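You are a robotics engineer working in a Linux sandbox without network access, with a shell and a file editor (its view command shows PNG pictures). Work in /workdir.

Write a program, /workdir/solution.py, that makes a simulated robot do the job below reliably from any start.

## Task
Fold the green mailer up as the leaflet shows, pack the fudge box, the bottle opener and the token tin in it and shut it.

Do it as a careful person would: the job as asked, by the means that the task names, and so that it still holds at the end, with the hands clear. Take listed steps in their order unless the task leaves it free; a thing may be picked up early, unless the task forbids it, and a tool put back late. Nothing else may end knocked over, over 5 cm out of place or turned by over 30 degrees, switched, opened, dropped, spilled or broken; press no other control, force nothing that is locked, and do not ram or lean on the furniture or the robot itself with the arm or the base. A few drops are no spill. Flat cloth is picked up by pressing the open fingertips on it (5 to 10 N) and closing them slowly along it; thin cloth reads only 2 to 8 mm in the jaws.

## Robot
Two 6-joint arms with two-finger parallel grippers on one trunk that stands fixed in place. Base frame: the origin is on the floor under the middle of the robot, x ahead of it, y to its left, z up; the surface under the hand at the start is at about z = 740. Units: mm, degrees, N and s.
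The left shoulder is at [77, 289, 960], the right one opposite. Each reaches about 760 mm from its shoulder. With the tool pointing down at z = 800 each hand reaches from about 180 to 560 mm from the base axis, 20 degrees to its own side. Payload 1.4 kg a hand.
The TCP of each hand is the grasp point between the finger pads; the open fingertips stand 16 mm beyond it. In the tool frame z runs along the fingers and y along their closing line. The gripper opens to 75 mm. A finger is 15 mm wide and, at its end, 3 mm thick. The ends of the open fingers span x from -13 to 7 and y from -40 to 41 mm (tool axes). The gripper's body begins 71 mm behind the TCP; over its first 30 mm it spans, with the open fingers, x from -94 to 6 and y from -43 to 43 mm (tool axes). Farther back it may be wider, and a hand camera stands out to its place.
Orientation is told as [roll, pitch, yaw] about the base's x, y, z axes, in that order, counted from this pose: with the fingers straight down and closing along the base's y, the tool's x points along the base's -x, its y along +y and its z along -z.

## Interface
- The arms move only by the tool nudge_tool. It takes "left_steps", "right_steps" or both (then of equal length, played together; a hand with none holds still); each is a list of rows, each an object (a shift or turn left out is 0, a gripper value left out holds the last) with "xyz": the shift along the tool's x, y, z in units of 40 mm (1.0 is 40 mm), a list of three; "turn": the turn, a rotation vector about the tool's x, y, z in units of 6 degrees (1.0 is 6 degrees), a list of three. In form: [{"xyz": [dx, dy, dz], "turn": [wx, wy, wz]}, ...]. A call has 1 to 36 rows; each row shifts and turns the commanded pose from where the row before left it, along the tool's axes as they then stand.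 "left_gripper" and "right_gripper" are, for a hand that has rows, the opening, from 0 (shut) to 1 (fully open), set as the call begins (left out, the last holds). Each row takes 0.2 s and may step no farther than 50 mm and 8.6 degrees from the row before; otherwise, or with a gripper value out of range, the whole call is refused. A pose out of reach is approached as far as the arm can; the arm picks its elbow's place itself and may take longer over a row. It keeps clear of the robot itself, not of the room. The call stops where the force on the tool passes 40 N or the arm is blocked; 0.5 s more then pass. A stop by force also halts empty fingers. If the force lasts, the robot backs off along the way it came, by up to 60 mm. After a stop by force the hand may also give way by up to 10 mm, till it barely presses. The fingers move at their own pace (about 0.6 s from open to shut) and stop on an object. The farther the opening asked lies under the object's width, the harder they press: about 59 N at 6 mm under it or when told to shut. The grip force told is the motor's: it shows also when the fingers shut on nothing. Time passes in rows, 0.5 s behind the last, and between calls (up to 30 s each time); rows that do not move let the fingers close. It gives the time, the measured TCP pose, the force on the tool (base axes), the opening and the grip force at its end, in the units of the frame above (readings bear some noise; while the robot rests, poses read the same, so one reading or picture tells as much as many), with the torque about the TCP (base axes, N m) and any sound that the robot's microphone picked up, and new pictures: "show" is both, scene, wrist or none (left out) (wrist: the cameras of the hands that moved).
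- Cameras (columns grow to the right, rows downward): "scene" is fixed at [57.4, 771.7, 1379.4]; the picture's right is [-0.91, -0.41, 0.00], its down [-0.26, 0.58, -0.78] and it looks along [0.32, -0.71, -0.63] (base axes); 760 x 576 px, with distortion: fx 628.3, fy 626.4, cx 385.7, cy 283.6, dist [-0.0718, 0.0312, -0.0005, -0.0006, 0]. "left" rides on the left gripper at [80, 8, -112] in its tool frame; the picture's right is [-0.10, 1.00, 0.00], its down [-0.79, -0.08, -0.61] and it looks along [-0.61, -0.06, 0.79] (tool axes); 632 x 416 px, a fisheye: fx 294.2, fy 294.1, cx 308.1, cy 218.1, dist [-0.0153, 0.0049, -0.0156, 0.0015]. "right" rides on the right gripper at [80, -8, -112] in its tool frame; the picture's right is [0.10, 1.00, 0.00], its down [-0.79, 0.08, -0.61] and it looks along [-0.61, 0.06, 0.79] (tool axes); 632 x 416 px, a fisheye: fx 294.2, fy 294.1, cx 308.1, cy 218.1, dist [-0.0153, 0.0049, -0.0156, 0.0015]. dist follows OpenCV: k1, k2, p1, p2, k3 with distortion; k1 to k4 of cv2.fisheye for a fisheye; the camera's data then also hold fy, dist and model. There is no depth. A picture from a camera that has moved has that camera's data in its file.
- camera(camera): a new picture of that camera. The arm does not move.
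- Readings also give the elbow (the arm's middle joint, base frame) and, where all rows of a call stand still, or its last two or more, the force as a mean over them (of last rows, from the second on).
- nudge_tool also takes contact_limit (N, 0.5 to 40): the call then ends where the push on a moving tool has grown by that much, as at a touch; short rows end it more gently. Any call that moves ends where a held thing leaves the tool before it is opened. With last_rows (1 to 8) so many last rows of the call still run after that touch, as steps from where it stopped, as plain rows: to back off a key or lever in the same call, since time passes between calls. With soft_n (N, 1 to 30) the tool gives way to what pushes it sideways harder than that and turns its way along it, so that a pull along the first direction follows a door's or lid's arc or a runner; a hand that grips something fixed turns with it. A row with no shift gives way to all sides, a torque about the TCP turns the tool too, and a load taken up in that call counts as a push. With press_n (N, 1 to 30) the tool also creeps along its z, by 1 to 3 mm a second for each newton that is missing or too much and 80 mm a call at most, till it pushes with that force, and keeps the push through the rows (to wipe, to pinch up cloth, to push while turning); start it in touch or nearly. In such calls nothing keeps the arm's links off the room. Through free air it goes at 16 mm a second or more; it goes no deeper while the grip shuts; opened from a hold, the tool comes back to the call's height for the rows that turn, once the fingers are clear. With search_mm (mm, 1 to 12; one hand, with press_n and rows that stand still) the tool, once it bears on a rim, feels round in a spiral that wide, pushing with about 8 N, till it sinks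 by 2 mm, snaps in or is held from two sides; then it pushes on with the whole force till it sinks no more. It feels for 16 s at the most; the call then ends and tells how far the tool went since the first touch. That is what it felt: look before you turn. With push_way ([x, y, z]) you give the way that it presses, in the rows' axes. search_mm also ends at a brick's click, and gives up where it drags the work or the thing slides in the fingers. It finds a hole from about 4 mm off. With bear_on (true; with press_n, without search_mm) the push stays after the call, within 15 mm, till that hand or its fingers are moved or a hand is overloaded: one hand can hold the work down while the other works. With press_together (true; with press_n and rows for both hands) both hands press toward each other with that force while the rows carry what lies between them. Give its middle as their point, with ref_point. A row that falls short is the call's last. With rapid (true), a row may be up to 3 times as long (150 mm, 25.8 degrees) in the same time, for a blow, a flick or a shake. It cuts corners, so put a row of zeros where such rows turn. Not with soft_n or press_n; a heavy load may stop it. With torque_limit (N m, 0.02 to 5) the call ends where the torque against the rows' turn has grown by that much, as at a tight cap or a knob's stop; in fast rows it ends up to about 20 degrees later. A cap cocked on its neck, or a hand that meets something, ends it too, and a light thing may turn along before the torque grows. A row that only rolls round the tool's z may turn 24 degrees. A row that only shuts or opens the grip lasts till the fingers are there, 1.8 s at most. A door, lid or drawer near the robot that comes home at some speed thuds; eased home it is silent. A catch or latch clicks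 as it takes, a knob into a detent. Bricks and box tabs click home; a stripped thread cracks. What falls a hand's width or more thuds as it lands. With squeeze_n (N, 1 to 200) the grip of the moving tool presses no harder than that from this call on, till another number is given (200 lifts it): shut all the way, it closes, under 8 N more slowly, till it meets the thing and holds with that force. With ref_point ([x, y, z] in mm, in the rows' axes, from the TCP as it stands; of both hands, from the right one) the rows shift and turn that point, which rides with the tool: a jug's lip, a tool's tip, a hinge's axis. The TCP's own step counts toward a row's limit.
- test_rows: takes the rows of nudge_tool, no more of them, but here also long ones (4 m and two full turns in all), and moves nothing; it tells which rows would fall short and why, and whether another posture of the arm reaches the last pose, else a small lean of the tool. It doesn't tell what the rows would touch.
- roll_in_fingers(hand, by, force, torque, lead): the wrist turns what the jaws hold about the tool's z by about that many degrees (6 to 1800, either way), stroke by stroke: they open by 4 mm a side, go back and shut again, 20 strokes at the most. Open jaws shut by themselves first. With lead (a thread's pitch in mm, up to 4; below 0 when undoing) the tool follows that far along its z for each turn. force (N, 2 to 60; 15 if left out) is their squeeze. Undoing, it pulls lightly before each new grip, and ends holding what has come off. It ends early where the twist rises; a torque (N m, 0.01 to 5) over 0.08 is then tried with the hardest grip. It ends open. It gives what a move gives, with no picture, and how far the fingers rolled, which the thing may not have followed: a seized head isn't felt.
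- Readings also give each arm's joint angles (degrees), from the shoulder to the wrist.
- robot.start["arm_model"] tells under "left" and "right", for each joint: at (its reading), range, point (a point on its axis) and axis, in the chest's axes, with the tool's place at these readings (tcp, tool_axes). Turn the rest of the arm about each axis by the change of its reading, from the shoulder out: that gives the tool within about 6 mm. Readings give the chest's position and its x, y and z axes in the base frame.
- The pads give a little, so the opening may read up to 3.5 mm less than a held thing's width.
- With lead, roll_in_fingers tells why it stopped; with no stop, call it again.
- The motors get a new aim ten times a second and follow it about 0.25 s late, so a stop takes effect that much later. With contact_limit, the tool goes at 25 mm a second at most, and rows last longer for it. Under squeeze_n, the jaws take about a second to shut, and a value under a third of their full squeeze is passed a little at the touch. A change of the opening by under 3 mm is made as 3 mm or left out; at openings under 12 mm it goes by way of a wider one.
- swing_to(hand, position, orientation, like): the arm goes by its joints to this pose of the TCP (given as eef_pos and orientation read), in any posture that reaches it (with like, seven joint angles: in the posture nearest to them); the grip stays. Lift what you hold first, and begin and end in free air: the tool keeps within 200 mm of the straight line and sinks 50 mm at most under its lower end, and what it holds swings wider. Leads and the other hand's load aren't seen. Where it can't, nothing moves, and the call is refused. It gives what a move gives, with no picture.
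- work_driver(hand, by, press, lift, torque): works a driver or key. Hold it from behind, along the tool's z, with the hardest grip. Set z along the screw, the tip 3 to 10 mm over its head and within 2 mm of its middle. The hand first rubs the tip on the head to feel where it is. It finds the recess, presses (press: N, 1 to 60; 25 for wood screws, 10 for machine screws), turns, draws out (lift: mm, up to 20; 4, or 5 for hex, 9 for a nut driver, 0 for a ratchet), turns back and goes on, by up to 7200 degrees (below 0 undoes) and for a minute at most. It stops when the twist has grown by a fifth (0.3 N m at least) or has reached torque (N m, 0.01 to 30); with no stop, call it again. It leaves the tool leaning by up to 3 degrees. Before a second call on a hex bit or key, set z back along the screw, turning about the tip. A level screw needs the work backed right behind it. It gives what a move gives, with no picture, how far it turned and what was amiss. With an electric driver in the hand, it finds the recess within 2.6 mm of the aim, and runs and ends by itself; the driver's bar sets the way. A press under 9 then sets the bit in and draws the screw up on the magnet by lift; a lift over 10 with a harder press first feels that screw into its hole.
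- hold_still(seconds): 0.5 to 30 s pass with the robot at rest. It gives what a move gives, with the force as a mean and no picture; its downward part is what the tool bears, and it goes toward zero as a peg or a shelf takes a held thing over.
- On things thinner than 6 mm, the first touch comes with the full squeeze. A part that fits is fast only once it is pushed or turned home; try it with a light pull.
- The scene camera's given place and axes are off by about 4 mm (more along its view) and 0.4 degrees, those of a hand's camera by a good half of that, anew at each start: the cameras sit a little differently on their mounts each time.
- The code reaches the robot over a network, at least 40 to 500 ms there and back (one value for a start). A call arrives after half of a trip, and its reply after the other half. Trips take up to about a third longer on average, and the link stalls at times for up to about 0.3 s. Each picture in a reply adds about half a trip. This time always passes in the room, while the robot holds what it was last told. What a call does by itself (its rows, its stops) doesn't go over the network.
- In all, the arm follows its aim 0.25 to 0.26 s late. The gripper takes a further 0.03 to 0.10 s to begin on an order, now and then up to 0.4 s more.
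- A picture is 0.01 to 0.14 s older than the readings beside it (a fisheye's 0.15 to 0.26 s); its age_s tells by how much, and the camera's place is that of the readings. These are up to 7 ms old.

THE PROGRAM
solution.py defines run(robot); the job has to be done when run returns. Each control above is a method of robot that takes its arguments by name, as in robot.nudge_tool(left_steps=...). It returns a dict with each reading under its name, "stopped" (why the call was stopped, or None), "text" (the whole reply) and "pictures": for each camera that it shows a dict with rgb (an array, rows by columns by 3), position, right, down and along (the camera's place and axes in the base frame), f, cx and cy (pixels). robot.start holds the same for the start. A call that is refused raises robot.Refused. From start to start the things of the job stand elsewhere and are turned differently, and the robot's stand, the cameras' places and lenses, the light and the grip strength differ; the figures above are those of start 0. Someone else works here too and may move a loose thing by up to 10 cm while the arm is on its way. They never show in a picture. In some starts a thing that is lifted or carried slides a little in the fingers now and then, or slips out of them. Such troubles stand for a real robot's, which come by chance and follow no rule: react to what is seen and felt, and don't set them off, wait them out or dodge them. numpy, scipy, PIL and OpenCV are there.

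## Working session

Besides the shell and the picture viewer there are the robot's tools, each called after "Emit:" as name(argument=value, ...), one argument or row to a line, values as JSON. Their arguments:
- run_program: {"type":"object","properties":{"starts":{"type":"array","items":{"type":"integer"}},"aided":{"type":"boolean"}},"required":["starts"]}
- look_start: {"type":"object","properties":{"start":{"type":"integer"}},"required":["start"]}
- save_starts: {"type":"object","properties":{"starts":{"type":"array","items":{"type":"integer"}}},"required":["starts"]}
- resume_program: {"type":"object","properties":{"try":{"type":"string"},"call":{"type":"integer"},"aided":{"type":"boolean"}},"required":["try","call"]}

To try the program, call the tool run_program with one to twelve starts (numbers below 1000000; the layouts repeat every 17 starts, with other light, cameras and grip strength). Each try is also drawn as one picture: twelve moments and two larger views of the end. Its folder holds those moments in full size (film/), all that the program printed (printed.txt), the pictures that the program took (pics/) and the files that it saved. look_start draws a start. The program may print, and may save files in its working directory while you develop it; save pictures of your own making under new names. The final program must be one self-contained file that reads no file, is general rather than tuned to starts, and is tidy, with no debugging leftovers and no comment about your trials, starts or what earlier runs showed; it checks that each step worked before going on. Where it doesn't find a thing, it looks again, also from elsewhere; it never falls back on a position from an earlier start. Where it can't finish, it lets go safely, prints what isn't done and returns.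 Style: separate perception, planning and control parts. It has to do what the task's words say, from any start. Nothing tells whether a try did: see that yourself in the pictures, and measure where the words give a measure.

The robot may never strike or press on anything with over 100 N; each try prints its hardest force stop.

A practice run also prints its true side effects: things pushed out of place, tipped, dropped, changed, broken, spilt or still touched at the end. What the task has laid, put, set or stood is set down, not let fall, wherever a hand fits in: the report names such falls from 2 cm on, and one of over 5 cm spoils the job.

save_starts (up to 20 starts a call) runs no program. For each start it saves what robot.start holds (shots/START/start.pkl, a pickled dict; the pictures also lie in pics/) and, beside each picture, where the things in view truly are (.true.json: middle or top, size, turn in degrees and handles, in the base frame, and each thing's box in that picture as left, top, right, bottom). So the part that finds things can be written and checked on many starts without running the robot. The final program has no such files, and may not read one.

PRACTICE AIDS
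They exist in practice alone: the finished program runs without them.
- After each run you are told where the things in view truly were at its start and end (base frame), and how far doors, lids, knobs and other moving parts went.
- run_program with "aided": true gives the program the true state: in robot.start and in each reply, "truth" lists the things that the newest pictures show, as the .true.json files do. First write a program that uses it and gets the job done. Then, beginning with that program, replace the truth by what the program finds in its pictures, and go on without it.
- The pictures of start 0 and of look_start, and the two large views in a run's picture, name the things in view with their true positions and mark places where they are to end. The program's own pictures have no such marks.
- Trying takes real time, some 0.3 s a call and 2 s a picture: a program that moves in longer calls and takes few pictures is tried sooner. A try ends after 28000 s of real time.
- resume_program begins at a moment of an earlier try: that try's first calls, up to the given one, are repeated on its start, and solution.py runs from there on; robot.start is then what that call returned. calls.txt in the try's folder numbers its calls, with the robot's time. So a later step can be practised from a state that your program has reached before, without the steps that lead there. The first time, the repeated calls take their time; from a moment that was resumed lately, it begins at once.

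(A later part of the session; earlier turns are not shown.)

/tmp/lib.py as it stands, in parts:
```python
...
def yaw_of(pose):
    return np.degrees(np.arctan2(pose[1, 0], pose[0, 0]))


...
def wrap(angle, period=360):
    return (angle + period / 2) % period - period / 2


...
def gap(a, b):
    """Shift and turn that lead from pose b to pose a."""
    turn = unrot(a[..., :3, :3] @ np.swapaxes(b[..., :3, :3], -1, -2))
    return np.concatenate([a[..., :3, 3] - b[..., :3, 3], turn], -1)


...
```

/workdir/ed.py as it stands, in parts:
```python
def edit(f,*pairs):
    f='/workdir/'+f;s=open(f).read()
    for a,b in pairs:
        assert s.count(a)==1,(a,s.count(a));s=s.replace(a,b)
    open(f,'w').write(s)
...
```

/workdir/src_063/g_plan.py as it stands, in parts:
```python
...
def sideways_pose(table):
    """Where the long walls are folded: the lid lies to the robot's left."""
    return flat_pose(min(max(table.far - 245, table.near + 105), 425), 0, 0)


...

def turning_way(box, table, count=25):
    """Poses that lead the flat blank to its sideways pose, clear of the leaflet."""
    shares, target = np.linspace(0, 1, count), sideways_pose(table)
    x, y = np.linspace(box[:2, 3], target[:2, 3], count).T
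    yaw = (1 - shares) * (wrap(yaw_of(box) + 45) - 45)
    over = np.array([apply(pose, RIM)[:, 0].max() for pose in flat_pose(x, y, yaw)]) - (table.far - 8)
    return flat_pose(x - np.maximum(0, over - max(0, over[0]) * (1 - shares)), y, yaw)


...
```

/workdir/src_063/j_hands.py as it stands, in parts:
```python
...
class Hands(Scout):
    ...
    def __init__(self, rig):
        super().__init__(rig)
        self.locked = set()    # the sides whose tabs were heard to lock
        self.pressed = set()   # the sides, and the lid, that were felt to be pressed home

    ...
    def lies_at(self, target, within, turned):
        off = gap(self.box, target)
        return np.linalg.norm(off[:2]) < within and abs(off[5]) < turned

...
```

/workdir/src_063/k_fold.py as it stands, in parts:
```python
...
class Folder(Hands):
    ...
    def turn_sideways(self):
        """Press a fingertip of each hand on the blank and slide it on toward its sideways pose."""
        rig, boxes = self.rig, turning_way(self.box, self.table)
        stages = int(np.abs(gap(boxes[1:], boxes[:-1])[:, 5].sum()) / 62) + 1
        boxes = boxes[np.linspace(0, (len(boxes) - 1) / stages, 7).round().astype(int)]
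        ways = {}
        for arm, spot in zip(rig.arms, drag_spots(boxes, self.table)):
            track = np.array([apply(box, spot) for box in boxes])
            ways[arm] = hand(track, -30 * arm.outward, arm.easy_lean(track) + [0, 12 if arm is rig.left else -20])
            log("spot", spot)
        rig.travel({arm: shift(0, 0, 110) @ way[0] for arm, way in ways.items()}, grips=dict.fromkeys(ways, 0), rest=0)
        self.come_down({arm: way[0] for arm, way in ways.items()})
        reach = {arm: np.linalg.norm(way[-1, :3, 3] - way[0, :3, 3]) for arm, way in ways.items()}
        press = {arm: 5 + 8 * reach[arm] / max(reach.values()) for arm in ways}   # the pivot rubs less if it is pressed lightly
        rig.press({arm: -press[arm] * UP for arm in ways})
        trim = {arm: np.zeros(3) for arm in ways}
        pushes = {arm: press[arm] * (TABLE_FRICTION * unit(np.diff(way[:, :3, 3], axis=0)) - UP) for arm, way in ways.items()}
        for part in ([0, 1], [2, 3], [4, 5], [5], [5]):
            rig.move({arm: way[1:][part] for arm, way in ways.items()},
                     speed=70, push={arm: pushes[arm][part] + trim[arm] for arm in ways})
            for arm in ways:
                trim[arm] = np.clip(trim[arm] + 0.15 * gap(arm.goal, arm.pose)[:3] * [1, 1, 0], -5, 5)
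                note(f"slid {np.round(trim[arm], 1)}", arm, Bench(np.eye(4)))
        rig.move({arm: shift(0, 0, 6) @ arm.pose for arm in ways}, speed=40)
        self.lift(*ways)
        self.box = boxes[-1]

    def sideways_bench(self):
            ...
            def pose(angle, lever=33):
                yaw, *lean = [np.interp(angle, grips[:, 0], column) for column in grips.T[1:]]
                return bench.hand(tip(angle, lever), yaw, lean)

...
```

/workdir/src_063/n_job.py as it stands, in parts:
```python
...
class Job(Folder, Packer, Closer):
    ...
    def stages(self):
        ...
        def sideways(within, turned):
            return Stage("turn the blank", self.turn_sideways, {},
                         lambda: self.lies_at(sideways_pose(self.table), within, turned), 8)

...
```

```bash
cd /workdir && python3 - <<'E'
from ed import edit
edit('src/g_plan.py',
('''def turning_way(box, table, count=25):
    """Poses that lead the flat blank to its sideways pose, clear of the leaflet."""
    shares, target = np.linspace(0, 1, count), sideways_pose(table)
    x, y = np.linspace(box[:2, 3], target[:2, 3], count).T
    yaw = (1 - shares) * (wrap(yaw_of(box) + 45) - 45)
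''','''def turning_way(box, table, beyond=0, count=25):
    """Poses that lead the flat blank to its sideways pose, or some degrees beyond, clear of the leaflet."""
    shares, target = np.linspace(0, 1, count), sideways_pose(table)
    x, y = np.linspace(box[:2, 3], target[:2, 3], count).T
    first = wrap(yaw_of(box) + 45) - 45
    yaw = np.linspace(first, -np.sign(first) * beyond, count)
'''))
edit('src/k_fold.py',
('''        """Press a fingertip of each hand on the blank and slide it on toward its sideways pose."""
        rig, boxes = self.rig, turning_way(self.box, self.table)
''','''        """Press a fingertip of each hand on the blank and slide it on toward its sideways pose.
        The fingertips slip on the card, so aim the farther the more the last slide fell short."""
        short = 0 if self.slid_to is None else abs(gap(self.slid_to, self.box)[5])
        rig, boxes = self.rig, turning_way(self.box, self.table, min(0.6 * short, 12))
'''),
('''        self.box = boxes[-1]
''','''        self.box = self.slid_to = boxes[-1]
'''))
edit('src/j_hands.py',
('''        self.locked = set() ''','''        self.slid_to = None    # where the last slide was meant to leave the blank
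        self.locked = set() '''))
edit('src/n_job.py',
('''self.lies_at(sideways_pose(self.table), within, turned), 8)''','''self.lies_at(sideways_pose(self.table), within, turned), 14)'''))
E
cat src/l_pack.py src/m_close.py
```

```text
# ======================================================================
# Control: moving and packing the things
# ======================================================================

Load = namedtuple("Load", "arm item grip")
DRAG = 6   # how hard the fingertips bear down as they draw a thing along


class Packer(Hands):
    """Clears the things out of the way, and later puts them in the box."""

    def approach(self, arm, item, hover, opening=75):
        """Hover over the item and look at it; False if it no longer lies where it was."""
        self.rig.travel({arm: hover}, speed=180, rest=3, grips={arm: opening})
        view = self.rig.look(arm)
        score, pose = find_item(view, item, item.pose, 50)
        log("approach", item.name, score, gap(pose, item.pose))
        moved = gap(pose, item.pose)
        if score > FAIR and np.linalg.norm(moved[:2]) < 25 and abs(moved[5]) < 15:
            item.pose = pose
            note_item(item)
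            return True
        if not self.spot(item, [view]):
            self.search(item)
        return False

    def take_up(self, arm, item, grip):
        """Close the fingers on the item; False if they hold nothing."""
        rig, pick = self.rig, item.pose @ grip
        rig.move({arm: pick @ shift(0, 0, -24)}, grips={arm: min(75, item.grip_width + 28)}, rest=2)
        rig.settle(arm)
        rig.move({arm: pick}, speed=45, rest=2)
        note("at item", arm, Bench(item.pose))
        rig.grip({arm: 0}, squeeze_n=30)
        rig.grip({arm: 0})
        note("gripped", arm, Bench(item.pose))
        if not item.fills(arm.width):
            self.set_free(arm, 75)
            return False
        rig.load = Load(arm, item, grip)
        rig.move({arm: shift(0, 0, CARRY_HEIGHT) @ arm.goal}, speed=80)
        return True

    def set_down(self, target, height=CARRY_HEIGHT):
        """Carry the load to a place on the table and let go of it there."""
        rig, (arm, item, grip) = self.rig, self.rig.load
        rig.travel({arm: shift(0, 0, height) @ target @ grip}, speed=150)
        rig.move({arm: shift(0, 0, 12) @ target @ grip}, speed=100, rest=0)
        rig.move({arm: shift(0, 0, -1) @ target @ grip}, speed=40, rest=2)
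        item.pose = target
        self.set_free(arm, item.grip_width + 20)

    def set_free(self, arm, width):
        self.rig.load = None
        self.rig.move({arm: [arm.goal @ shift(0, 0, -z) for z in (30, 75)]}, grips={arm: width}, wait=3, squeeze_n=200)

    def drag_item(self, arm, item, way):
        """Draw an item that lies too awkwardly for a grip along the table, and see where it got to."""
        rig, before = self.rig, item.pose
        if not self.approach(arm, item, way[0], 0):
            return
        way = shift(*(item.pose - before)[:3, 3]) @ way
        rig.move({arm: way[1:3]}, speed=50, rest=2)
        rig.press({arm: -DRAG * UP}, 0.3)
        note("on item", arm, Bench(item.pose))
        rig.move({arm: way[3:]}, push={arm: DRAG * (TABLE_FRICTION * unit(way[-1, :3, 3] - way[2, :3, 3]) - UP)}, speed=80)
        note("dragged", arm, Bench(item.pose))
        self.lift(arm, by=90)
        if not self.spot(item, [rig.look(arm)]):
            self.search(item)
        note_item(item)

    def move_aside(self, item, zone):
        """Bring an item toward a free spot within easy reach, outside the zone."""
        arm, obstacles = self.arm_at(item.side), panel_edges(self.box, self.angles)
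        others = np.vstack([i.footprint() for i in self.items if i is not item] + [obstacles[:, :2]])
        spot = free_spot(item, arm, self.table, zone, others)
        targets = flat_pose(*spot, yaw_of(item.pose) + np.array([0, 45, -45, 90, -90]))
        plan = plan_carry(arm, item, item.grips(np.arange(-32, 41, 8)), targets, obstacles)
        log("aside", item.name, spot, plan is not None)
        if plan is None:
            return self.drag_item(arm, item, plan_drag(arm, item, spot, obstacles))
        grip, target = plan
        if self.approach(arm, item, item.pose @ grip @ HOVER) and self.take_up(arm, item, grip):
            self.set_down(target)

    def in_the_way(self):
        zone = work_zone(self.box, self.table)
        return [item for item in self.items if zone.distance(item.footprint()).min() < 0]

    def clear_space(self):
        """Move one of the items out of the way; the outer ones go first."""
        item = max(self.in_the_way(), key=lambda item: abs(item.pose[1, 3]))
        self.move_aside(item, work_zone(self.box, self.table))

    def put_in(self, arm, item, grip, slot):
        """Carry the item over the wall and set it down on the floor of the box."""
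        rig, side = self.rig, item.side
        if not self.take_up(arm, item, grip):
            return
        tilt = turn_about(slot[:3, 3], [item.tilt, 0, 0])
        place = shift(0, 0, abs(np.sin(np.radians(item.tilt))) * item.grip_width / 2) @ tilt @ slot
        above = tilt @ shift(0, 0, 82) @ inv(tilt) @ place
        beside = shift(side * 230 - above[0, 3], -25 - above[1, 3], 0) @ above
        rig.travel({arm: self.box @ beside @ grip}, speed=150)
        score, pose = find_item(rig.look(arm), item, arm.pose @ inv(grip), 12)
        log("in hand", score, gap(grip @ inv(arm.pose) @ pose, np.eye(4)))
        if score > FAIR:
            grip = inv(pose) @ arm.pose
        box = self.box
        if self.measure([rig.look(self.arm_at(-side))], {}) and self.lies_at(box, 6, 3):
            self.box = box
        rig.move({arm: self.box @ above @ grip}, rest=2)
        note("above", arm, Bench(self.box))
        rig.settle(arm)
        rig.move({arm: self.box @ blend(place, above, 0.27) @ grip}, speed=70, rest=2)
        rig.settle(arm)
        note("in", arm, Bench(self.box))
        rig.move({arm: self.box @ shift(0, 0, -1) @ place @ grip}, speed=40, rest=2)
        note("down", arm, Bench(self.box))
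        item.pose, rig.load = self.box @ slot, None
        rig.move({arm: self.box @ above @ grip}, grips={arm: arm.width + 7}, wait=3, speed=90, squeeze_n=200)
        rig.grip({arm: 75})
        score, pose = find_item(rig.look(arm), item, item.pose, 25)
        log("in box", score, apply(inv(self.box), pose[:3, 3]), yaw_of(inv(self.box) @ pose))
        rig.move({arm: self.box @ shift(0, -15, 30) @ beside @ grip}, speed=200, rest=0)
        if score > FAIR:
            item.pose = pose
            note_item(item)
        else:
            self.search(item)

    def is_packed(self, item):
        return (np.abs(apply(inv(self.box), item.pose[:3, 3])[:2]) < [80, 48]).all()

    def pack(self, item):
        """Put the item in; one that is not handy for that is first brought nearer."""
        arm, obstacles = self.arm_at(item.side), panel_edges(self.box, self.angles)
        slots = flat_pose(item.slot[0] * self.items[-1].side, item.slot[1], item.turns, BOARD)
        plan = plan_carry(arm, item, item.grips([0]), self.box @ slots, obstacles, -item.side * self.box[:3, 0])
        if plan is None:
            self.move_aside(item, Zone(obstacles + 70 * unit(obstacles - self.box[:3, 3])))
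        elif self.approach(arm, item, item.pose @ plan[0] @ HOVER):
            self.put_in(arm, item, plan[0], inv(self.box) @ plan[1])


# ======================================================================
# Control: shutting the lid
# ======================================================================

CLOSING_POSE = flat_pose(430, 0, -90)
BEHIND_BOX, BESIDE_BOX = hand([-10, 65, 42], 192, (48, 14)), hand([165, 75, 70], 170, (45, -5))


class Closer(Hands):
    """Folds the wings and the tuck, and leads them into the box."""

    def crease_lid(self):
        """Press the lid down once, so that it will stay half shut when the wings are in."""
        rig, arm, bench = self.rig, self.arm_at(RIGHT), Bench(self.box)

        def pose(lid, along, lean):
            panel = "tuck" if along > 115 else "lid"
            return bench.hand(on_panel(panel, {"back": 89, "lid": lid, "tuck": 21}, [15, 122 + along, -4]), 22, lean)

        # lid angle, how far along the lid the fingertip is, lean; a long lever keeps the box from sliding
        stages = [(-12, 160, (50, -3)), (10, 159, (43, 0)), (30, 157, (34, 0)), (48, 152, (26, -3)), (60, 128, (20, -6)),
                  (74, 102, (15, -10)), (88, 95, (15, -10))]
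        start = shift(*bench.vector([0, 14, 0])) @ pose(*stages[0])
        rig.travel({arm: shift(*bench.vector([110, -10, 25])) @ start}, grips={arm: 0})
        rig.move({arm: [shift(*bench.vector([30, 0, 25])) @ start, start]})
        for stage in stages:
            rig.move({arm: pose(*stage)}, push={arm: -max(0, stage[0] / 25) * UP}, speed=80)
            note("creasing", arm, bench)
        self.dwell()
        rig.move({arm: bench.hand([25, -31, 150], 22, (20, -10))}, speed=60)
        rig.move({arm: bench.hand([140, -40, 190], 60, (25, -25))})

    def fold_wings(self):
        rig, wing = self.rig, ("wing", 1)
        benches = {self.arm_at(side): Bench(self.box, side) for side in (LEFT, RIGHT)}
        leans = {rig.left: 34, rig.right: 29}

        def hold(arm, lid, angle):
            on_wing = inv(panel_poses({"back": 90})[wing]) @ hand([122, 59, 136], 180, (leans[arm], 0))
            return benches[arm].place(panel_poses({"back": 89, "lid": lid, wing: angle})[wing] @ on_wing)

        def go(stages, down=0, **options):
            rig.move({arm: [hold(arm, *stage) for stage in stages] for arm in benches},
                     push={arm: -down * UP for arm in benches}, **options)
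            note("wing", rig.left, benches[rig.left]), note("wing", rig.right, benches[rig.right])

        rig.travel({arm: hold(arm, 48, 0) @ shift(15, 0, -70) for arm in benches}, grips={arm: 70 for arm in benches})
        go([(48, 0)], speed=80, rest=2)
        self.grip_card(*benches)
        self.box = CLOSING_POSE
        benches = {self.arm_at(side): Bench(self.box, side) for side in (LEFT, RIGHT)}
        go([(40, 0)], 1, speed=60)
        go([(13, 0)], 3, speed=100)
        go([(13, a) for a in np.linspace(0, 50, 4)], 3, speed=120)
        go([(13, a) for a in np.linspace(50, 95, 4)], 3, speed=120, rest=2)
        go([(25, 95)], 2, speed=100)
        go([(43, 92)], 1, speed=90, rest=2)
        rig.move({arm: arm.goal @ shift(0, 0, -36) for arm in benches}, grips={arm: 16 for arm in benches}, wait=3, speed=60)
        note("let go", rig.left, benches[rig.left]), note("let go", rig.right, benches[rig.right])
        rig.move({arm: [shift(*b.vector([40, 0, 0])) @ arm.goal, b.hand([185, -50, 150], 90, (20, -45))]
                  for arm, b in benches.items()})

    def back_box(self, start, offset):
        """The right hand goes behind the back wall; the left one goes to its start by way of an offset from it."""
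        rig, bench = self.rig, Bench(self.box)
        stand, near = bench.place(BEHIND_BOX), shift(*bench.vector(offset)) @ start
        rig.travel({rig.right: bench.place(BESIDE_BOX), rig.left: shift(*bench.vector([-60, -10, 35])) @ near},
                   grips=dict.fromkeys(rig.arms, 0), rest=0)
        rig.move({rig.right: [shift(*bench.vector([x, 12, 0])) @ stand for x in (90, 0)],
                  rig.left: [shift(*bench.vector(offset)) @ near, near]}, rest=2)
        rig.settle(rig.left)
        rig.move({rig.right: stand, rig.left: start}, speed=40)
        note("at start", rig.left, bench)

    def leave_box(self, offsets):
        """Both hands draw back from the box, the left one by way of three offsets."""
        rig, bench = self.rig, Bench(self.box)
        away = [rig.right.goal, shift(*bench.vector([0, 12, 0])) @ rig.right.goal, bench.place(BESIDE_BOX)]
        rig.move({rig.left: [shift(*bench.vector(offset)) @ rig.left.goal for offset in offsets], rig.right: away}, speed=100)

    def push_tuck(self, hold, width, stages):
        """Push through stages of (two numbers for the pose, force back, force down) while the box is backed."""
        rig, bench = self.rig, Bench(self.box)
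        forces = np.array([[0, back, -down] for *_, back, down in stages])
        self.steer({rig.left: bench.place([hold(*stage[:2]) for stage in stages]), rig.right: [rig.right.goal] * len(stages)},
                   {rig.left: bench.vector(forces), rig.right: bench.vector(forces * [0, -1, 0])}, {rig.left: width})

    def crease_tuck(self):
        """Press the lid down by its tuck, and bend the tuck over the top of the front wall."""
        def by_tip(lid, tuck):
            return hand(on_tuck(lid, tuck, 46, -3), 0, (-27, -15))

        lid, tuck = self.angles["lid"], self.angles["tuck"]
        self.back_box(Bench(self.box).place(by_tip(lid, tuck)), [0, -8, 12])
        down = [(angle, tuck + 4, 0, 1) for angle in np.linspace(lid, 88, 4)[1:]]
        over = [(89, 22, 1, 2.7), (88, 36, 2.2, 3.3), (87, 49, 3.8, 3.6), (86, 58, 5.5, 3.8), (86, 60, 6, 4)]
        self.push_tuck(by_tip, 0, down + over)
        self.dwell()
        self.leave_box([[0, -22, 14], [0, -48, 50], [-50, -50, 110]])

    def tuck_in(self):
        """First a finger's side bends the tuck by its edge, then the open fingers lead it behind the front wall."""
        rig, worker = self.rig, self.rig.left

        def by_edge(lid, tuck):
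            return hand(on_tuck(lid, tuck, 58, 1.3), 0, (-27, np.interp(tuck, [30, 95], [-17, -9]))) @ shift(0, -8.5, 19)

        def astride(lid, tuck):
            return hand(on_tuck(lid, tuck, 42, -1), 0, (-18, np.interp(lid + tuck, [140, 170], [-40, -30]))) @ shift(0, 24, 0)

        def on_lid(lid, lean):
            return hand(on_panel("lid", {"back": 89, "lid": lid}, [0, 197, -1]), 0, (-18, -lean)) @ shift(0, -29, 0)

        bench, lid, tuck = Bench(self.box), self.angles["lid"], self.angles["tuck"]
        self.back_box(bench.place(by_edge(lid, tuck)), [0, -12, 0])
        bend = [(np.interp(angle, [tuck, 85, 95], [lid, 48, 47]), angle, 7, np.interp(angle, [45, 95], [0, 2.3]))
                for angle in np.linspace(tuck, 95, 7)[1:]]
        self.push_tuck(by_edge, 0, bend)
        self.dwell()
        rig.move({worker: bench.place([by_edge(48, angle) for angle in (85, 70, 55)] + [shift(0, -25, 8) @ by_edge(48, 50)]),
                  rig.right: [rig.right.goal] * 4}, speed=80)
        note("released", worker, bench)
        rig.move({worker: bench.place(shift(0, -75, 5) @ astride(45, 15))}, rest=0)
        rig.move({worker: bench.place(astride(45, 15))}, grips={worker: 48}, rest=2)
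        self.angles.update(lid=47, tuck=54)
        if self.measure([rig.look(worker)], {"lid": 47, "tuck": 54}) and self.angles["tuck"] < 34:
            return self.leave_box([[0, -10, 10], [0, -20, 30], [-50, -20, 50]])
        bench, lid, tuck = Bench(self.box), self.angles["lid"], np.clip(self.angles["tuck"], 48, 60)
        rig.move({worker: bench.place(astride(lid, tuck - 16)), rig.right: bench.place(BEHIND_BOX)}, rest=2)
        rig.settle(worker)
        rig.move({worker: bench.place(astride(lid, tuck))}, speed=40)
        note("at face", worker, bench)
        self.push_tuck(astride, 48, [(lid + 1, tuck + 12, 3.3, 2.6), (50, 82, 4, 2.6), (51, 95, 4.5, 2.6), (52, 108, 5, 2.6),
                                     (55, 114, 5, 3), (62, 114, 4.5, 3.4), (67, 111, 3.7, 3.8)])
        self.push_tuck(on_lid, 58, [(70, 22, 0, 4), (73, 12, 0, 4), (78, 4, 0, 5), (84, -2, 0, 6), (90, -5, 0, 8)])
        self.leave_box([[0, 0, 10], [0, 0, 50], [0, 0, 110]])

    def shut_lid(self):
        rig, worker, bench = self.rig, self.arm_at(LEFT), Bench(self.box)
        grip = 0, (-12, -4)
        rig.move({worker: bench.hand([0, -32, 110], *grip)}, grips={worker: 0})
        for z, force in ((85, 2), (72, 5), (64, 9)):
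            rig.move({worker: bench.hand([0, -32, z], *grip)}, push={worker: -force * UP}, speed=40)
            note("shutting", worker, bench)
        if bench.tip(worker)[2] < 70:
            self.pressed.add("lid")
        self.dwell()
        self.lift(worker, by=100)
```

```bash
cd /workdir && ./tidy.py && python3 dry.py 14 2>&1 | tail -4; sed -n 396,432p runs/063_start220/calls.txt | tr '\n' ';'; ls runs/063_start220/pics | wc -l; ls runs/063_start220/pics | tail -30 | tr '\n' ' '; ls runs/063_start220/film
```

```text
1997 lines; over 130 columns: 0 max 128
push_tuck:steer({left: bench.place([hold(*stage[:2]) for s => left tuck:finger=7 | right lid:finger=1 | left tuck:finger=9 | left tuck:finger=4 | right lid:finger=0 | left tuck:finger=1 | left
leave_box:move({left: [shift(*bench.vector(offset)) @ left => right lid:finger=0 ('wing', 1):finger=9 | 21 bodyA-bodyB | left lid:finger=0 tuck:finger=0
tuck_in:move({worker: bench.place([by_edge(48, angle) fo => left tuck:finger=4 | right lid:finger=1
tuck_in:move({worker: bench.place(astride(lid, tuck - 16 => right lid:finger=0
396 672.7 s nudge_tool;397 672.8 s camera;398 673.0 s camera;399 674.5 s nudge_tool;400 674.6 s camera;401 674.9 s camera;402 678.0 s nudge_tool;403 678.1 s camera;404 680.9 s nudge_tool;405 681.0 s camera;406 681.2 s camera;407 684.6 s nudge_tool;408 684.7 s camera;409 686.3 s nudge_tool;410 687.4 s nudge_tool;411 688.5 s nudge_tool;412 689.3 s swing_to;413 690.1 s swing_to;414 692.3 s nudge_tool;415 693.1 s swing_to;416 693.9 s swing_to;417 697.0 s nudge_tool;418 697.1 s camera;419 697.3 s camera;420 701.5 s nudge_tool;421 701.6 s camera;422 701.8 s camera;423 706.7 s nudge_tool;424 706.8 s camera;425 707.0 s camera;426 709.6 s nudge_tool;427 712.6 s nudge_tool;428 712.7 s camera;429 715.7 s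 nudge_tool;430 715.8 s camera;431 716.0 s camera;432 717.5 s nudge_tool;236
575_left.json 575_left.png 587_right.json 587_right.png 590_left.json 590_left.png 591_right.json 591_right.png 606_left.json 606_left.png 607_right.json 607_right.png 620_left.json 620_left.png 621_right.json 621_right.png 638_left.json 638_left.png 639_right.json 639_right.png 657_left.json 657_left.png 677_left.json 677_left.png 678_right.json 678_right.png 687_left.json 687_left.png 688_right.json 688_right.png 00_0s.png
01_40s.png
02_84s.png
03_122s.png
04_174s.png
05_244s.png
06_382s.png
07_527s.png
08_687s.png
09_805s.png
10_943s.png
11_1052s.png
```

Emit:
run_program(
  starts=[223,224,225,226,227,229,235,252,238,230,231,232],
)

```text
start 223: the program ran to its end; ended at 1185 s after 621 calls; force stops 0; side effects: none; picture: runs/066_start223/film.png
truly, at the start (base frame, mm): green mailer middle [480.0, 88.0, 741.0], turned 176.0 degrees; fudge box middle [513.0, 330.0, 748.0], turned -172.0 degrees; green mailer inside top [480.0, 84.0, 743.0], turned 176.0 degrees; bottle opener middle [519.0, -334.0, 748.0], turned 176.0 degrees; token tin middle [366.0, -216.0, 748.0], turned 48.0 degrees; green mailer right wall top middle [315.0, 98.0, 741.0], turned to 0.0 degrees (shut 90.0, open 0.0); green mailer right inner wall middle [281.0, 101.0, 741.0], turned to 0.0 degrees (shut 90.0, open 0.0); green mailer right outer wall middle [350.0, 96.0, 741.0], turned to -0.0 degrees (shut 90.0, open 0.0); green mailer right lid wing middle [359.0, -85.0, 741.0], turned to 0.0 degrees (shut 90.0, open 0.0); green mailer right front ear middle [365.0, 185.0, 741.0], turned to -0.0 degrees (shut 90.0, open 0.0); green mailer right back ear middle [353.0, 7.0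, 741.0], turned to 0.0 degrees (shut 90.0, open 0.0); green mailer tuck flap middle [463.0, -176.0, 741.0], turned to -0.0 degrees (shut 90.0, open 0.0); green mailer lid middle [469.0, -91.0, 741.0], turned to -0.0 degrees (shut 90.0, open 0.0); green mailer front wall middle [486.0, 178.0, 741.0], turned to 0.0 degrees (shut 90.0, open 0.0); green mailer back wall middle [474.0, -2.0, 741.0], turned to -0.0 degrees (shut 90.0, open 0.0); green mailer left lid wing middle [579.0, -99.0, 741.0], turned to 0.0 degrees (shut 90.0, open 0.0)
truly, at the end (base frame, mm): green mailer left wall top middle [449.0, 103.0, 804.0], turned to 93.4 degrees (shut 90.0, open 0.0); green mailer right wall top middle [436.0, -87.0, 804.0], turned to 93.3 degrees (shut 90.0, open 0.0); green mailer left outer wall middle [449.0, 107.0, 773.0], turned to 89.6 degrees (shut 90.0, open 0.0); green mailer left lid wing middle [449.0, 95.0, 779.0], turned to 89.0 degrees (shut 90.0, open 0.0); green mailer right outer wall middle [435.0, -90.0, 773.0], turned to 89.6 degrees (shut 90.0, open 0.0); green mailer left inner wall middle [449.0, 99.0, 773.0], turned to 85.9 degrees (shut 90.0, open 0.0); green mailer right lid wing middle [437.0, -79.0, 779.0], turned to 89.0 degrees (shut 90.0, open 0.0); green mailer right inner wall middle [436.0, -83.0, 773.0], turned to 86.0 degrees (shut 90.0, open 0.0); green mailer lid middle [443.0, 8.0, 802.0], turned to 91.4 degrees (shut 90.0, open 0.0); green mailer front wall middle [383.0, 12.0, 773.0], turned to 89.4 degrees (shut 90.0, open 0.0); green mailer tuck flap middle [386.0, 12.0, 772.0], turned to 88.1 degrees (shut 90.0, open 0.0); green mailer back wall middle [501.0, 4.0, 773.0], turned to 90.9 degrees (shut 90.0, open 0.0)
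truly, parts that move: green mailer right wall top turns from 90 (shut) to 0 (open) degrees: 0 at the start, -0.3 to 98.8 on the way, 93.3 at the end; green mailer right inner wall turns from 90 (shut) to 0 (open) degrees: 0 at the start, 0 to 111.5 on the way, 86 at the end; green mailer right outer wall turns from 90 (shut) to 0 (open) degrees: -0 at the start, -0.1 to 90.4 on the way, 89.6 at the end; green mailer right lid wing turns from 90 (shut) to 0 (open) degrees: 0 at the start, -21.6 to 93.8 on the way, 89 at the end; green mailer right front ear turns from 90 (shut) to 0 (open) degrees: -0 at the start, -53.6 to 152.3 on the way, 89.5 at the end; green mailer right back ear turns from 90 (shut) to 0 (open) degrees: 0 at the start, -74.4 to 137.8 on the way, 89.5 at the end; green mailer tuck flap turns from 90 (shut) to 0 (open) degrees: -0 at the start, -0 to 112.1 on the way, 88.1 at the end; green mailer lid turns from 90 (shut) to 0 (open) degrees: -0 at the start, -27.8 to 91.5 on the way, 91.4 at the end
The mailer is folded, packed and shut.

start 224: the program ran to its end; ended at 985 s after 584 calls; force stops 1, the hardest at 40 N; side effects: none; picture: runs/066_start224/film.png
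truly, at the start (base frame, mm): green mailer middle [362.0, -13.0, 741.0], turned -122.0 degrees; fudge box middle [423.0, 450.0, 748.0], turned 77.0 degrees; green mailer inside top [366.0, -15.0, 743.0], turned -122.0 degrees; bottle opener middle [504.0, -336.0, 748.0], turned -177.0 degrees; token tin middle [307.0, -312.0, 748.0], turned -152.0 degrees; green mailer front wall middle [286.0, 36.0, 741.0], turned to 0.0 degrees (shut 90.0, open 0.0); green mailer left front ear middle [351.0, 138.0, 741.0], turned to -0.0 degrees (shut 90.0, open 0.0); green mailer left outer wall middle [431.0, 98.0, 741.0], turned to -0.0 degrees (shut 90.0, open 0.0); green mailer left wall top middle [450.0, 127.0, 741.0], turned to 0.0 degrees (shut 90.0, open 0.0); green mailer left inner wall middle [468.0, 156.0, 741.0], turned to 0.0 degrees (shut 90.0, open 0.0); green mailer right front ear middle [222.0, -68.0, 741.0], turned to -0.0 degrees (shut 90.0, open 0.0); green mailer back wall middle [439.0, -61.0, 741.0], turned to -0.0 degrees (shut 90.0, open 0.0); green mailer left back ear middle [502.0, 43.0, 741.0], turned to 0.0 degrees (shut 90.0, open 0.0); green mailer right outer wall middle [293.0, -123.0, 741.0], turned to -0.0 degrees (shut 90.0, open 0.0); green mailer right wall top middle [274.0, -152.0, 741.0], turned to 0.0 degrees (shut 90.0, open 0.0); green mailer right back ear middle [373.0, -163.0, 741.0], turned to 0.0 degrees (shut 90.0, open 0.0)
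truly, at the end (base frame, mm): green mailer left wall top middle [424.0, 110.0, 804.0], turned to 93.2 degrees (shut 90.0, open 0.0); green mailer right wall top middle [415.0, -81.0, 804.0], turned to 93.3 degrees (shut 90.0, open 0.0); green mailer left outer wall middle [424.0, 113.0, 773.0], turned to 89.6 degrees (shut 90.0, open 0.0); green mailer left lid wing middle [424.0, 102.0, 779.0], turned to 88.8 degrees (shut 90.0, open 0.0); green mailer left inner wall middle [423.0, 106.0, 773.0], turned to 86.4 degrees (shut 90.0, open 0.0); green mailer right outer wall middle [415.0, -84.0, 773.0], turned to 89.6 degrees (shut 90.0, open 0.0); green mailer right lid wing middle [416.0, -73.0, 779.0], turned to 88.9 degrees (shut 90.0, open 0.0); green mailer right inner wall middle [415.0, -77.0, 773.0], turned to 86.1 degrees (shut 90.0, open 0.0); green mailer lid middle [420.0, 14.0, 802.0], turned to 91.4 degrees (shut 90.0, open 0.0); green mailer front wall middle [360.0, 17.0, 773.0], turned to 89.3 degrees (shut 90.0, open 0.0); green mailer tuck flap middle [363.0, 17.0, 772.0], turned to 88.1 degrees (shut 90.0, open 0.0); green mailer back wall middle [478.0, 12.0, 773.0], turned to 90.9 degrees (shut 90.0, open 0.0)
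truly, parts that move: green mailer front wall turns from 90 (shut) to 0 (open) degrees: 0 at the start, 0 to 161.7 on the way, 89.3 at the end; green mailer left front ear turns from 90 (shut) to 0 (open) degrees: -0 at the start, -71.4 to 148 on the way, 89.5 at the end; green mailer left outer wall turns from 90 (shut) to 0 (open) degrees: -0 at the start, -0 to 90.4 on the way, 89.6 at the end; green mailer left wall top turns from 90 (shut) to 0 (open) degrees: 0 at the start, -0.3 to 99.7 on the way, 93.2 at the end; green mailer left inner wall turns from 90 (shut) to 0 (open) degrees: 0 at the start, 0 to 113.8 on the way, 86.4 at the end; green mailer right front ear turns from 90 (shut) to 0 (open) degrees: -0 at the start, -71.4 to 147.7 on the way, 89.5 at the end; green mailer back wall turns from 90 (shut) to 0 (open) degrees: -0 at the start, -0.1 to 160.6 on the way, 90.9 at the end; green mailer left back ear turns from 90 (shut) to 0 (open) degrees: 0 at the start, -76.3 to 144.7 on the way, 89.5 at the end
Backing off from the step to turn the blank: stopped in row 5 (left hand): the force on the tool passed its limit at 40 N (the readings are from after the stop); the commanded pose is now the measured one
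The mailer is folded, packed and shut.

start 225: the program ran to its end; ended at 1150 s after 600 calls; force stops 0; side effects: none; picture: runs/066_start225/film.png
truly, at the start (base frame, mm): green mailer middle [391.0, -108.0, 741.0], turned 26.0 degrees; fudge box middle [374.0, 326.0, 748.0], turned -40.0 degrees; green mailer inside top [389.0, -104.0, 743.0], turned 26.0 degrees; bottle opener middle [487.0, -338.0, 748.0], turned -63.0 degrees; token tin middle [236.0, -382.0, 748.0], turned 33.0 degrees; green mailer left front ear middle [321.0, -241.0, 741.0], turned to -0.0 degrees (shut 90.0, open 0.0); green mailer lid middle [312.0, 54.0, 741.0], turned to -0.0 degrees (shut 90.0, open 0.0); green mailer left lid wing middle [213.0, 6.0, 741.0], turned to 0.0 degrees (shut 90.0, open 0.0); green mailer left outer wall middle [274.0, -164.0, 741.0], turned to -0.0 degrees (shut 90.0, open 0.0); green mailer back wall middle [351.0, -26.0, 741.0], turned to -0.0 degrees (shut 90.0, open 0.0); green mailer left wall top middle [243.0, -180.0, 741.0], turned to 0.0 degrees (shut 90.0, open 0.0); green mailer left back ear middle [243.0, -80.0, 741.0], turned to 0.0 degrees (shut 90.0, open 0.0); green mailer tuck flap middle [275.0, 130.0, 741.0], turned to -0.0 degrees (shut 90.0, open 0.0); green mailer left inner wall middle [212.0, -195.0, 741.0], turned to 0.0 degrees (shut 90.0, open 0.0); green mailer front wall middle [430.0, -189.0, 741.0], turned to 0.0 degrees (shut 90.0, open 0.0); green mailer right lid wing middle [411.0, 103.0, 741.0], turned to 0.0 degrees (shut 90.0, open 0.0)
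truly, at the end (base frame, mm): green mailer left wall top middle [446.0, 97.0, 804.0], turned to 93.5 degrees (shut 90.0, open 0.0); green mailer right wall top middle [435.0, -93.0, 804.0], turned to 93.5 degrees (shut 90.0, open 0.0); green mailer left outer wall middle [446.0, 100.0, 773.0], turned to 89.6 degrees (shut 90.0, open 0.0); green mailer left lid wing middle [447.0, 89.0, 779.0], turned to 89.0 degrees (shut 90.0, open 0.0); green mailer right outer wall middle [435.0, -96.0, 773.0], turned to 89.6 degrees (shut 90.0, open 0.0); green mailer left inner wall middle [446.0, 93.0, 773.0], turned to 85.8 degrees (shut 90.0, open 0.0); green mailer right lid wing middle [436.0, -85.0, 779.0], turned to 89.0 degrees (shut 90.0, open 0.0); green mailer right inner wall middle [435.0, -89.0, 773.0], turned to 85.9 degrees (shut 90.0, open 0.0); green mailer lid middle [441.0, 2.0, 802.0], turned to 91.3 degrees (shut 90.0, open 0.0); green mailer front wall middle [381.0, 6.0, 773.0], turned to 89.4 degrees (shut 90.0, open 0.0); green mailer tuck flap middle [384.0, 5.0, 772.0], turned to 88.3 degrees (shut 90.0, open 0.0); green mailer back wall middle [499.0, -1.0, 773.0], turned to 91.0 degrees (shut 90.0, open 0.0); leaflet middle [730.0, -17.0, 873.0], turned -95.0 degrees
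truly, parts that move: green mailer left front ear turns from 90 (shut) to 0 (open) degrees: -0 at the start, -67 to 150 on the way, 89.5 at the end; green mailer lid turns from 90 (shut) to 0 (open) degrees: -0 at the start, -23.9 to 91.5 on the way, 91.3 at the end; green mailer left lid wing turns from 90 (shut) to 0 (open) degrees: 0 at the start, -11.4 to 92.1 on the way, 89 at the end; green mailer left outer wall turns from 90 (shut) to 0 (open) degrees: -0 at the start, -0 to 90.4 on the way, 89.6 at the end; green mailer back wall turns from 90 (shut) to 0 (open) degrees: -0 at the start, -0.2 to 160.3 on the way, 91 at the end; green mailer left wall top turns from 90 (shut) to 0 (open) degrees: 0 at the start, 0 to 99.7 on the way, 93.5 at the end; green mailer left back ear turns from 90 (shut) to 0 (open) degrees: 0 at the start, -75.3 to 146.4 on the way, 89.5 at the end; green mailer tuck flap turns from 90 (shut) to 0 (open) degrees: -0 at the start, -2.8 to 115 on the way, 88.3 at the end
The mailer is folded, packed and shut.

start 226: the program ran to its end; ended at 1099 s after 589 calls; force stops 0; side effects: none; picture: runs/066_start226/film.png
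truly, at the start (base frame, mm): green mailer middle [438.0, 137.0, 741.0], turned -97.0 degrees; fudge box middle [392.0, 455.0, 748.0], turned -19.0 degrees; green mailer inside top [442.0, 137.0, 743.0], turned -97.0 degrees; bottle opener middle [437.0, -274.0, 748.0], turned -105.0 degrees; token tin middle [622.0, -96.0, 748.0], turned 67.0 degrees; green mailer right front ear middle [334.0, 29.0, 741.0], turned to -0.0 degrees (shut 90.0, open 0.0); green mailer left front ear middle [365.0, 269.0, 741.0], turned to -0.0 degrees (shut 90.0, open 0.0); green mailer front wall middle [348.0, 149.0, 741.0], turned to 0.0 degrees (shut 90.0, open 0.0); green mailer right inner wall middle [412.0, -60.0, 741.0], turned to 0.0 degrees (shut 90.0, open 0.0); green mailer right wall top middle [416.0, -26.0, 741.0], turned to 0.0 degrees (shut 90.0, open 0.0); green mailer left outer wall middle [455.0, 266.0, 741.0], turned to -0.0 degrees (shut 90.0, open 0.0); green mailer right outer wall middle [421.0, 8.0, 741.0], turned to -0.0 degrees (shut 90.0, open 0.0); green mailer left wall top middle [459.0, 301.0, 741.0], turned to 0.0 degrees (shut 90.0, open 0.0); green mailer left inner wall middle [464.0, 335.0, 741.0], turned to 0.0 degrees (shut 90.0, open 0.0); green mailer left back ear middle [542.0, 246.0, 741.0], turned to 0.0 degrees (shut 90.0, open 0.0); green mailer back wall middle [528.0, 126.0, 741.0], turned to -0.0 degrees (shut 90.0, open 0.0)
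truly, at the end (base frame, mm): green mailer right wall top middle [415.0, -93.0, 804.0], turned to 93.2 degrees (shut 90.0, open 0.0); green mailer left wall top middle [440.0, 95.0, 804.0], turned to 93.4 degrees (shut 90.0, open 0.0); green mailer right outer wall middle [414.0, -97.0, 773.0], turned to 89.6 degrees (shut 90.0, open 0.0); green mailer left outer wall middle [441.0, 99.0, 773.0], turned to 89.6 degrees (shut 90.0, open 0.0); green mailer right lid wing middle [417.0, -86.0, 779.0], turned to 89.0 degrees (shut 90.0, open 0.0); green mailer left lid wing middle [440.0, 87.0, 779.0], turned to 89.0 degrees (shut 90.0, open 0.0); green mailer right inner wall middle [415.0, -90.0, 773.0], turned to 86.1 degrees (shut 90.0, open 0.0); green mailer left inner wall middle [440.0, 92.0, 773.0], turned to 85.9 degrees (shut 90.0, open 0.0); green mailer lid middle [428.0, 1.0, 802.0], turned to 91.4 degrees (shut 90.0, open 0.0); green mailer front wall middle [369.0, 9.0, 773.0], turned to 89.4 degrees (shut 90.0, open 0.0); green mailer tuck flap middle [372.0, 8.0, 772.0], turned to 88.2 degrees (shut 90.0, open 0.0); green mailer back wall middle [485.0, -7.0, 773.0], turned to 90.9 degrees (shut 90.0, open 0.0)
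truly, parts that move: green mailer right front ear turns from 90 (shut) to 0 (open) degrees: -0 at the start, -52.7 to 142.8 on the way, 89.5 at the end; green mailer left front ear turns from 90 (shut) to 0 (open) degrees: -0 at the start, -52.7 to 147.6 on the way, 89.5 at the end; green mailer front wall turns from 90 (shut) to 0 (open) degrees: 0 at the start, 0 to 156.1 on the way, 89.4 at the end; green mailer right inner wall turns from 90 (shut) to 0 (open) degrees: 0 at the start, -0.1 to 111.4 on the way, 86.1 at the end; green mailer right wall top turns from 90 (shut) to 0 (open) degrees: 0 at the start, 0 to 96.9 on the way, 93.2 at the end; green mailer left outer wall turns from 90 (shut) to 0 (open) degrees: -0 at the start, -0 to 90.4 on the way, 89.6 at the end; green mailer right outer wall turns from 90 (shut) to 0 (open) degrees: -0 at the start, -0 to 90.5 on the way, 89.6 at the end; green mailer left wall top turns from 90 (shut) to 0 (open) degrees: 0 at the start, -0.3 to 99.7 on the way, 93.4 at the end
Backing off from the step to tuck the lid in: a hand fell short of its pose
The mailer is folded, packed and shut.

start 227: the program ran to its end; ended at 1019 s after 576 calls; force stops 0; side effects: none; picture: runs/066_start227/film.png
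truly, at the start (base frame, mm): green mailer middle [432.0, 162.0, 741.0], turned -70.0 degrees; fudge box middle [340.0, 460.0, 748.0], turned -114.0 degrees; green mailer inside top [436.0, 164.0, 743.0], turned -70.0 degrees; bottle opener middle [330.0, -302.0, 748.0], turned 149.0 degrees; token tin middle [610.0, -87.0, 748.0], turned -169.0 degrees; green mailer left front ear middle [307.0, 246.0, 741.0], turned to -0.0 degrees (shut 90.0, open 0.0); green mailer front wall middle [347.0, 132.0, 741.0], turned to 0.0 degrees (shut 90.0, open 0.0); green mailer left outer wall middle [388.0, 285.0, 741.0], turned to -0.0 degrees (shut 90.0, open 0.0); green mailer left wall top middle [377.0, 317.0, 741.0], turned to 0.0 degrees (shut 90.0, open 0.0); green mailer left inner wall middle [365.0, 350.0, 741.0], turned to 0.0 degrees (shut 90.0, open 0.0); green mailer left back ear middle [475.0, 306.0, 741.0], turned to 0.0 degrees (shut 90.0, open 0.0); green mailer back wall middle [518.0, 193.0, 741.0], turned to -0.0 degrees (shut 90.0, open 0.0); green mailer right front ear middle [389.0, 18.0, 741.0], turned to -0.0 degrees (shut 90.0, open 0.0); green mailer right outer wall middle [476.0, 40.0, 741.0], turned to -0.0 degrees (shut 90.0, open 0.0); green mailer left lid wing middle [565.0, 327.0, 741.0], turned to 0.0 degrees (shut 90.0, open 0.0); green mailer right wall top middle [488.0, 7.0, 741.0], turned to 0.0 degrees (shut 90.0, open 0.0)
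truly, at the end (base frame, mm): green mailer left wall top middle [435.0, 101.0, 804.0], turned to 93.5 degrees (shut 90.0, open 0.0); green mailer right wall top middle [441.0, -89.0, 804.0], turned to 93.5 degrees (shut 90.0, open 0.0); green mailer left outer wall middle [435.0, 104.0, 773.0], turned to 89.6 degrees (shut 90.0, open 0.0); green mailer left lid wing middle [436.0, 93.0, 779.0], turned to 89.0 degrees (shut 90.0, open 0.0); green mailer left inner wall middle [435.0, 97.0, 773.0], turned to 85.8 degrees (shut 90.0, open 0.0); green mailer right outer wall middle [441.0, -92.0, 773.0], turned to 89.6 degrees (shut 90.0, open 0.0); green mailer right lid wing middle [442.0, -81.0, 779.0], turned to 89.0 degrees (shut 90.0, open 0.0); green mailer right inner wall middle [441.0, -85.0, 773.0], turned to 85.9 degrees (shut 90.0, open 0.0); green mailer lid middle [439.0, 6.0, 802.0], turned to 91.1 degrees (shut 90.0, open 0.0); green mailer front wall middle [379.0, 4.0, 773.0], turned to 89.2 degrees (shut 90.0, open 0.0); green mailer tuck flap middle [382.0, 4.0, 772.0], turned to 88.5 degrees (shut 90.0, open 0.0); green mailer back wall middle [497.0, 8.0, 773.0], turned to 91.2 degrees (shut 90.0, open 0.0)
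truly, parts that move: green mailer left front ear turns from 90 (shut) to 0 (open) degrees: -0 at the start, -69.7 to 152.1 on the way, 89.5 at the end; green mailer front wall turns from 90 (shut) to 0 (open) degrees: 0 at the start, 0 to 161.3 on the way, 89.2 at the end; green mailer left outer wall turns from 90 (shut) to 0 (open) degrees: -0 at the start, -0 to 90.4 on the way, 89.6 at the end; green mailer left wall top turns from 90 (shut) to 0 (open) degrees: 0 at the start, -0.2 to 99.7 on the way, 93.5 at the end; green mailer left inner wall turns from 90 (shut) to 0 (open) degrees: 0 at the start, -0.2 to 111.6 on the way, 85.8 at the end; green mailer left back ear turns from 90 (shut) to 0 (open) degrees: 0 at the start, -78.7 to 145.4 on the way, 89.5 at the end; green mailer back wall turns from 90 (shut) to 0 (open) degrees: -0 at the start, -0.1 to 161.4 on the way, 91.2 at the end; green mailer right front ear turns from 90 (shut) to 0 (open) degrees: -0 at the start, -69.7 to 146.3 on the way, 89.5 at the end
Backing off from the step to pack the fudge box: stopped in row 4 (left hand): the held thing left the tool; the commanded pose is now the measured one
The mailer is folded, packed and shut.

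start 229: the program ran to its end; ended at 1020 s after 554 calls; force stops 1, the hardest at 40 N; side effects: none; picture: runs/066_start229/film.png
truly, at the start (base frame, mm): green mailer middle [345.0, 14.0, 741.0], turned 34.0 degrees; fudge box middle [379.0, 346.0, 748.0], turned -140.0 degrees; green mailer inside top [343.0, 17.0, 743.0], turned 34.0 degrees; bottle opener middle [462.0, -395.0, 748.0], turned -26.0 degrees; token tin middle [408.0, -217.0, 748.0], turned -125.0 degrees; green mailer back wall middle [294.0, 89.0, 741.0], turned to -0.0 degrees (shut 90.0, open 0.0); green mailer left front ear middle [295.0, -128.0, 741.0], turned to -0.0 degrees (shut 90.0, open 0.0); green mailer right back ear middle [395.0, 156.0, 741.0], turned to 0.0 degrees (shut 90.0, open 0.0); green mailer lid middle [244.0, 162.0, 741.0], turned to -0.0 degrees (shut 90.0, open 0.0); green mailer front wall middle [396.0, -61.0, 741.0], turned to 0.0 degrees (shut 90.0, open 0.0); green mailer right lid wing middle [335.0, 225.0, 741.0], turned to 0.0 degrees (shut 90.0, open 0.0); green mailer right outer wall middle [452.0, 87.0, 741.0], turned to -0.0 degrees (shut 90.0, open 0.0); green mailer left back ear middle [195.0, 19.0, 741.0], turned to 0.0 degrees (shut 90.0, open 0.0); green mailer right wall top middle [481.0, 107.0, 741.0], turned to 0.0 degrees (shut 90.0, open 0.0); green mailer left outer wall middle [237.0, -59.0, 741.0], turned to -0.0 degrees (shut 90.0, open 0.0); green mailer left lid wing middle [152.0, 101.0, 741.0], turned to 0.0 degrees (shut 90.0, open 0.0)
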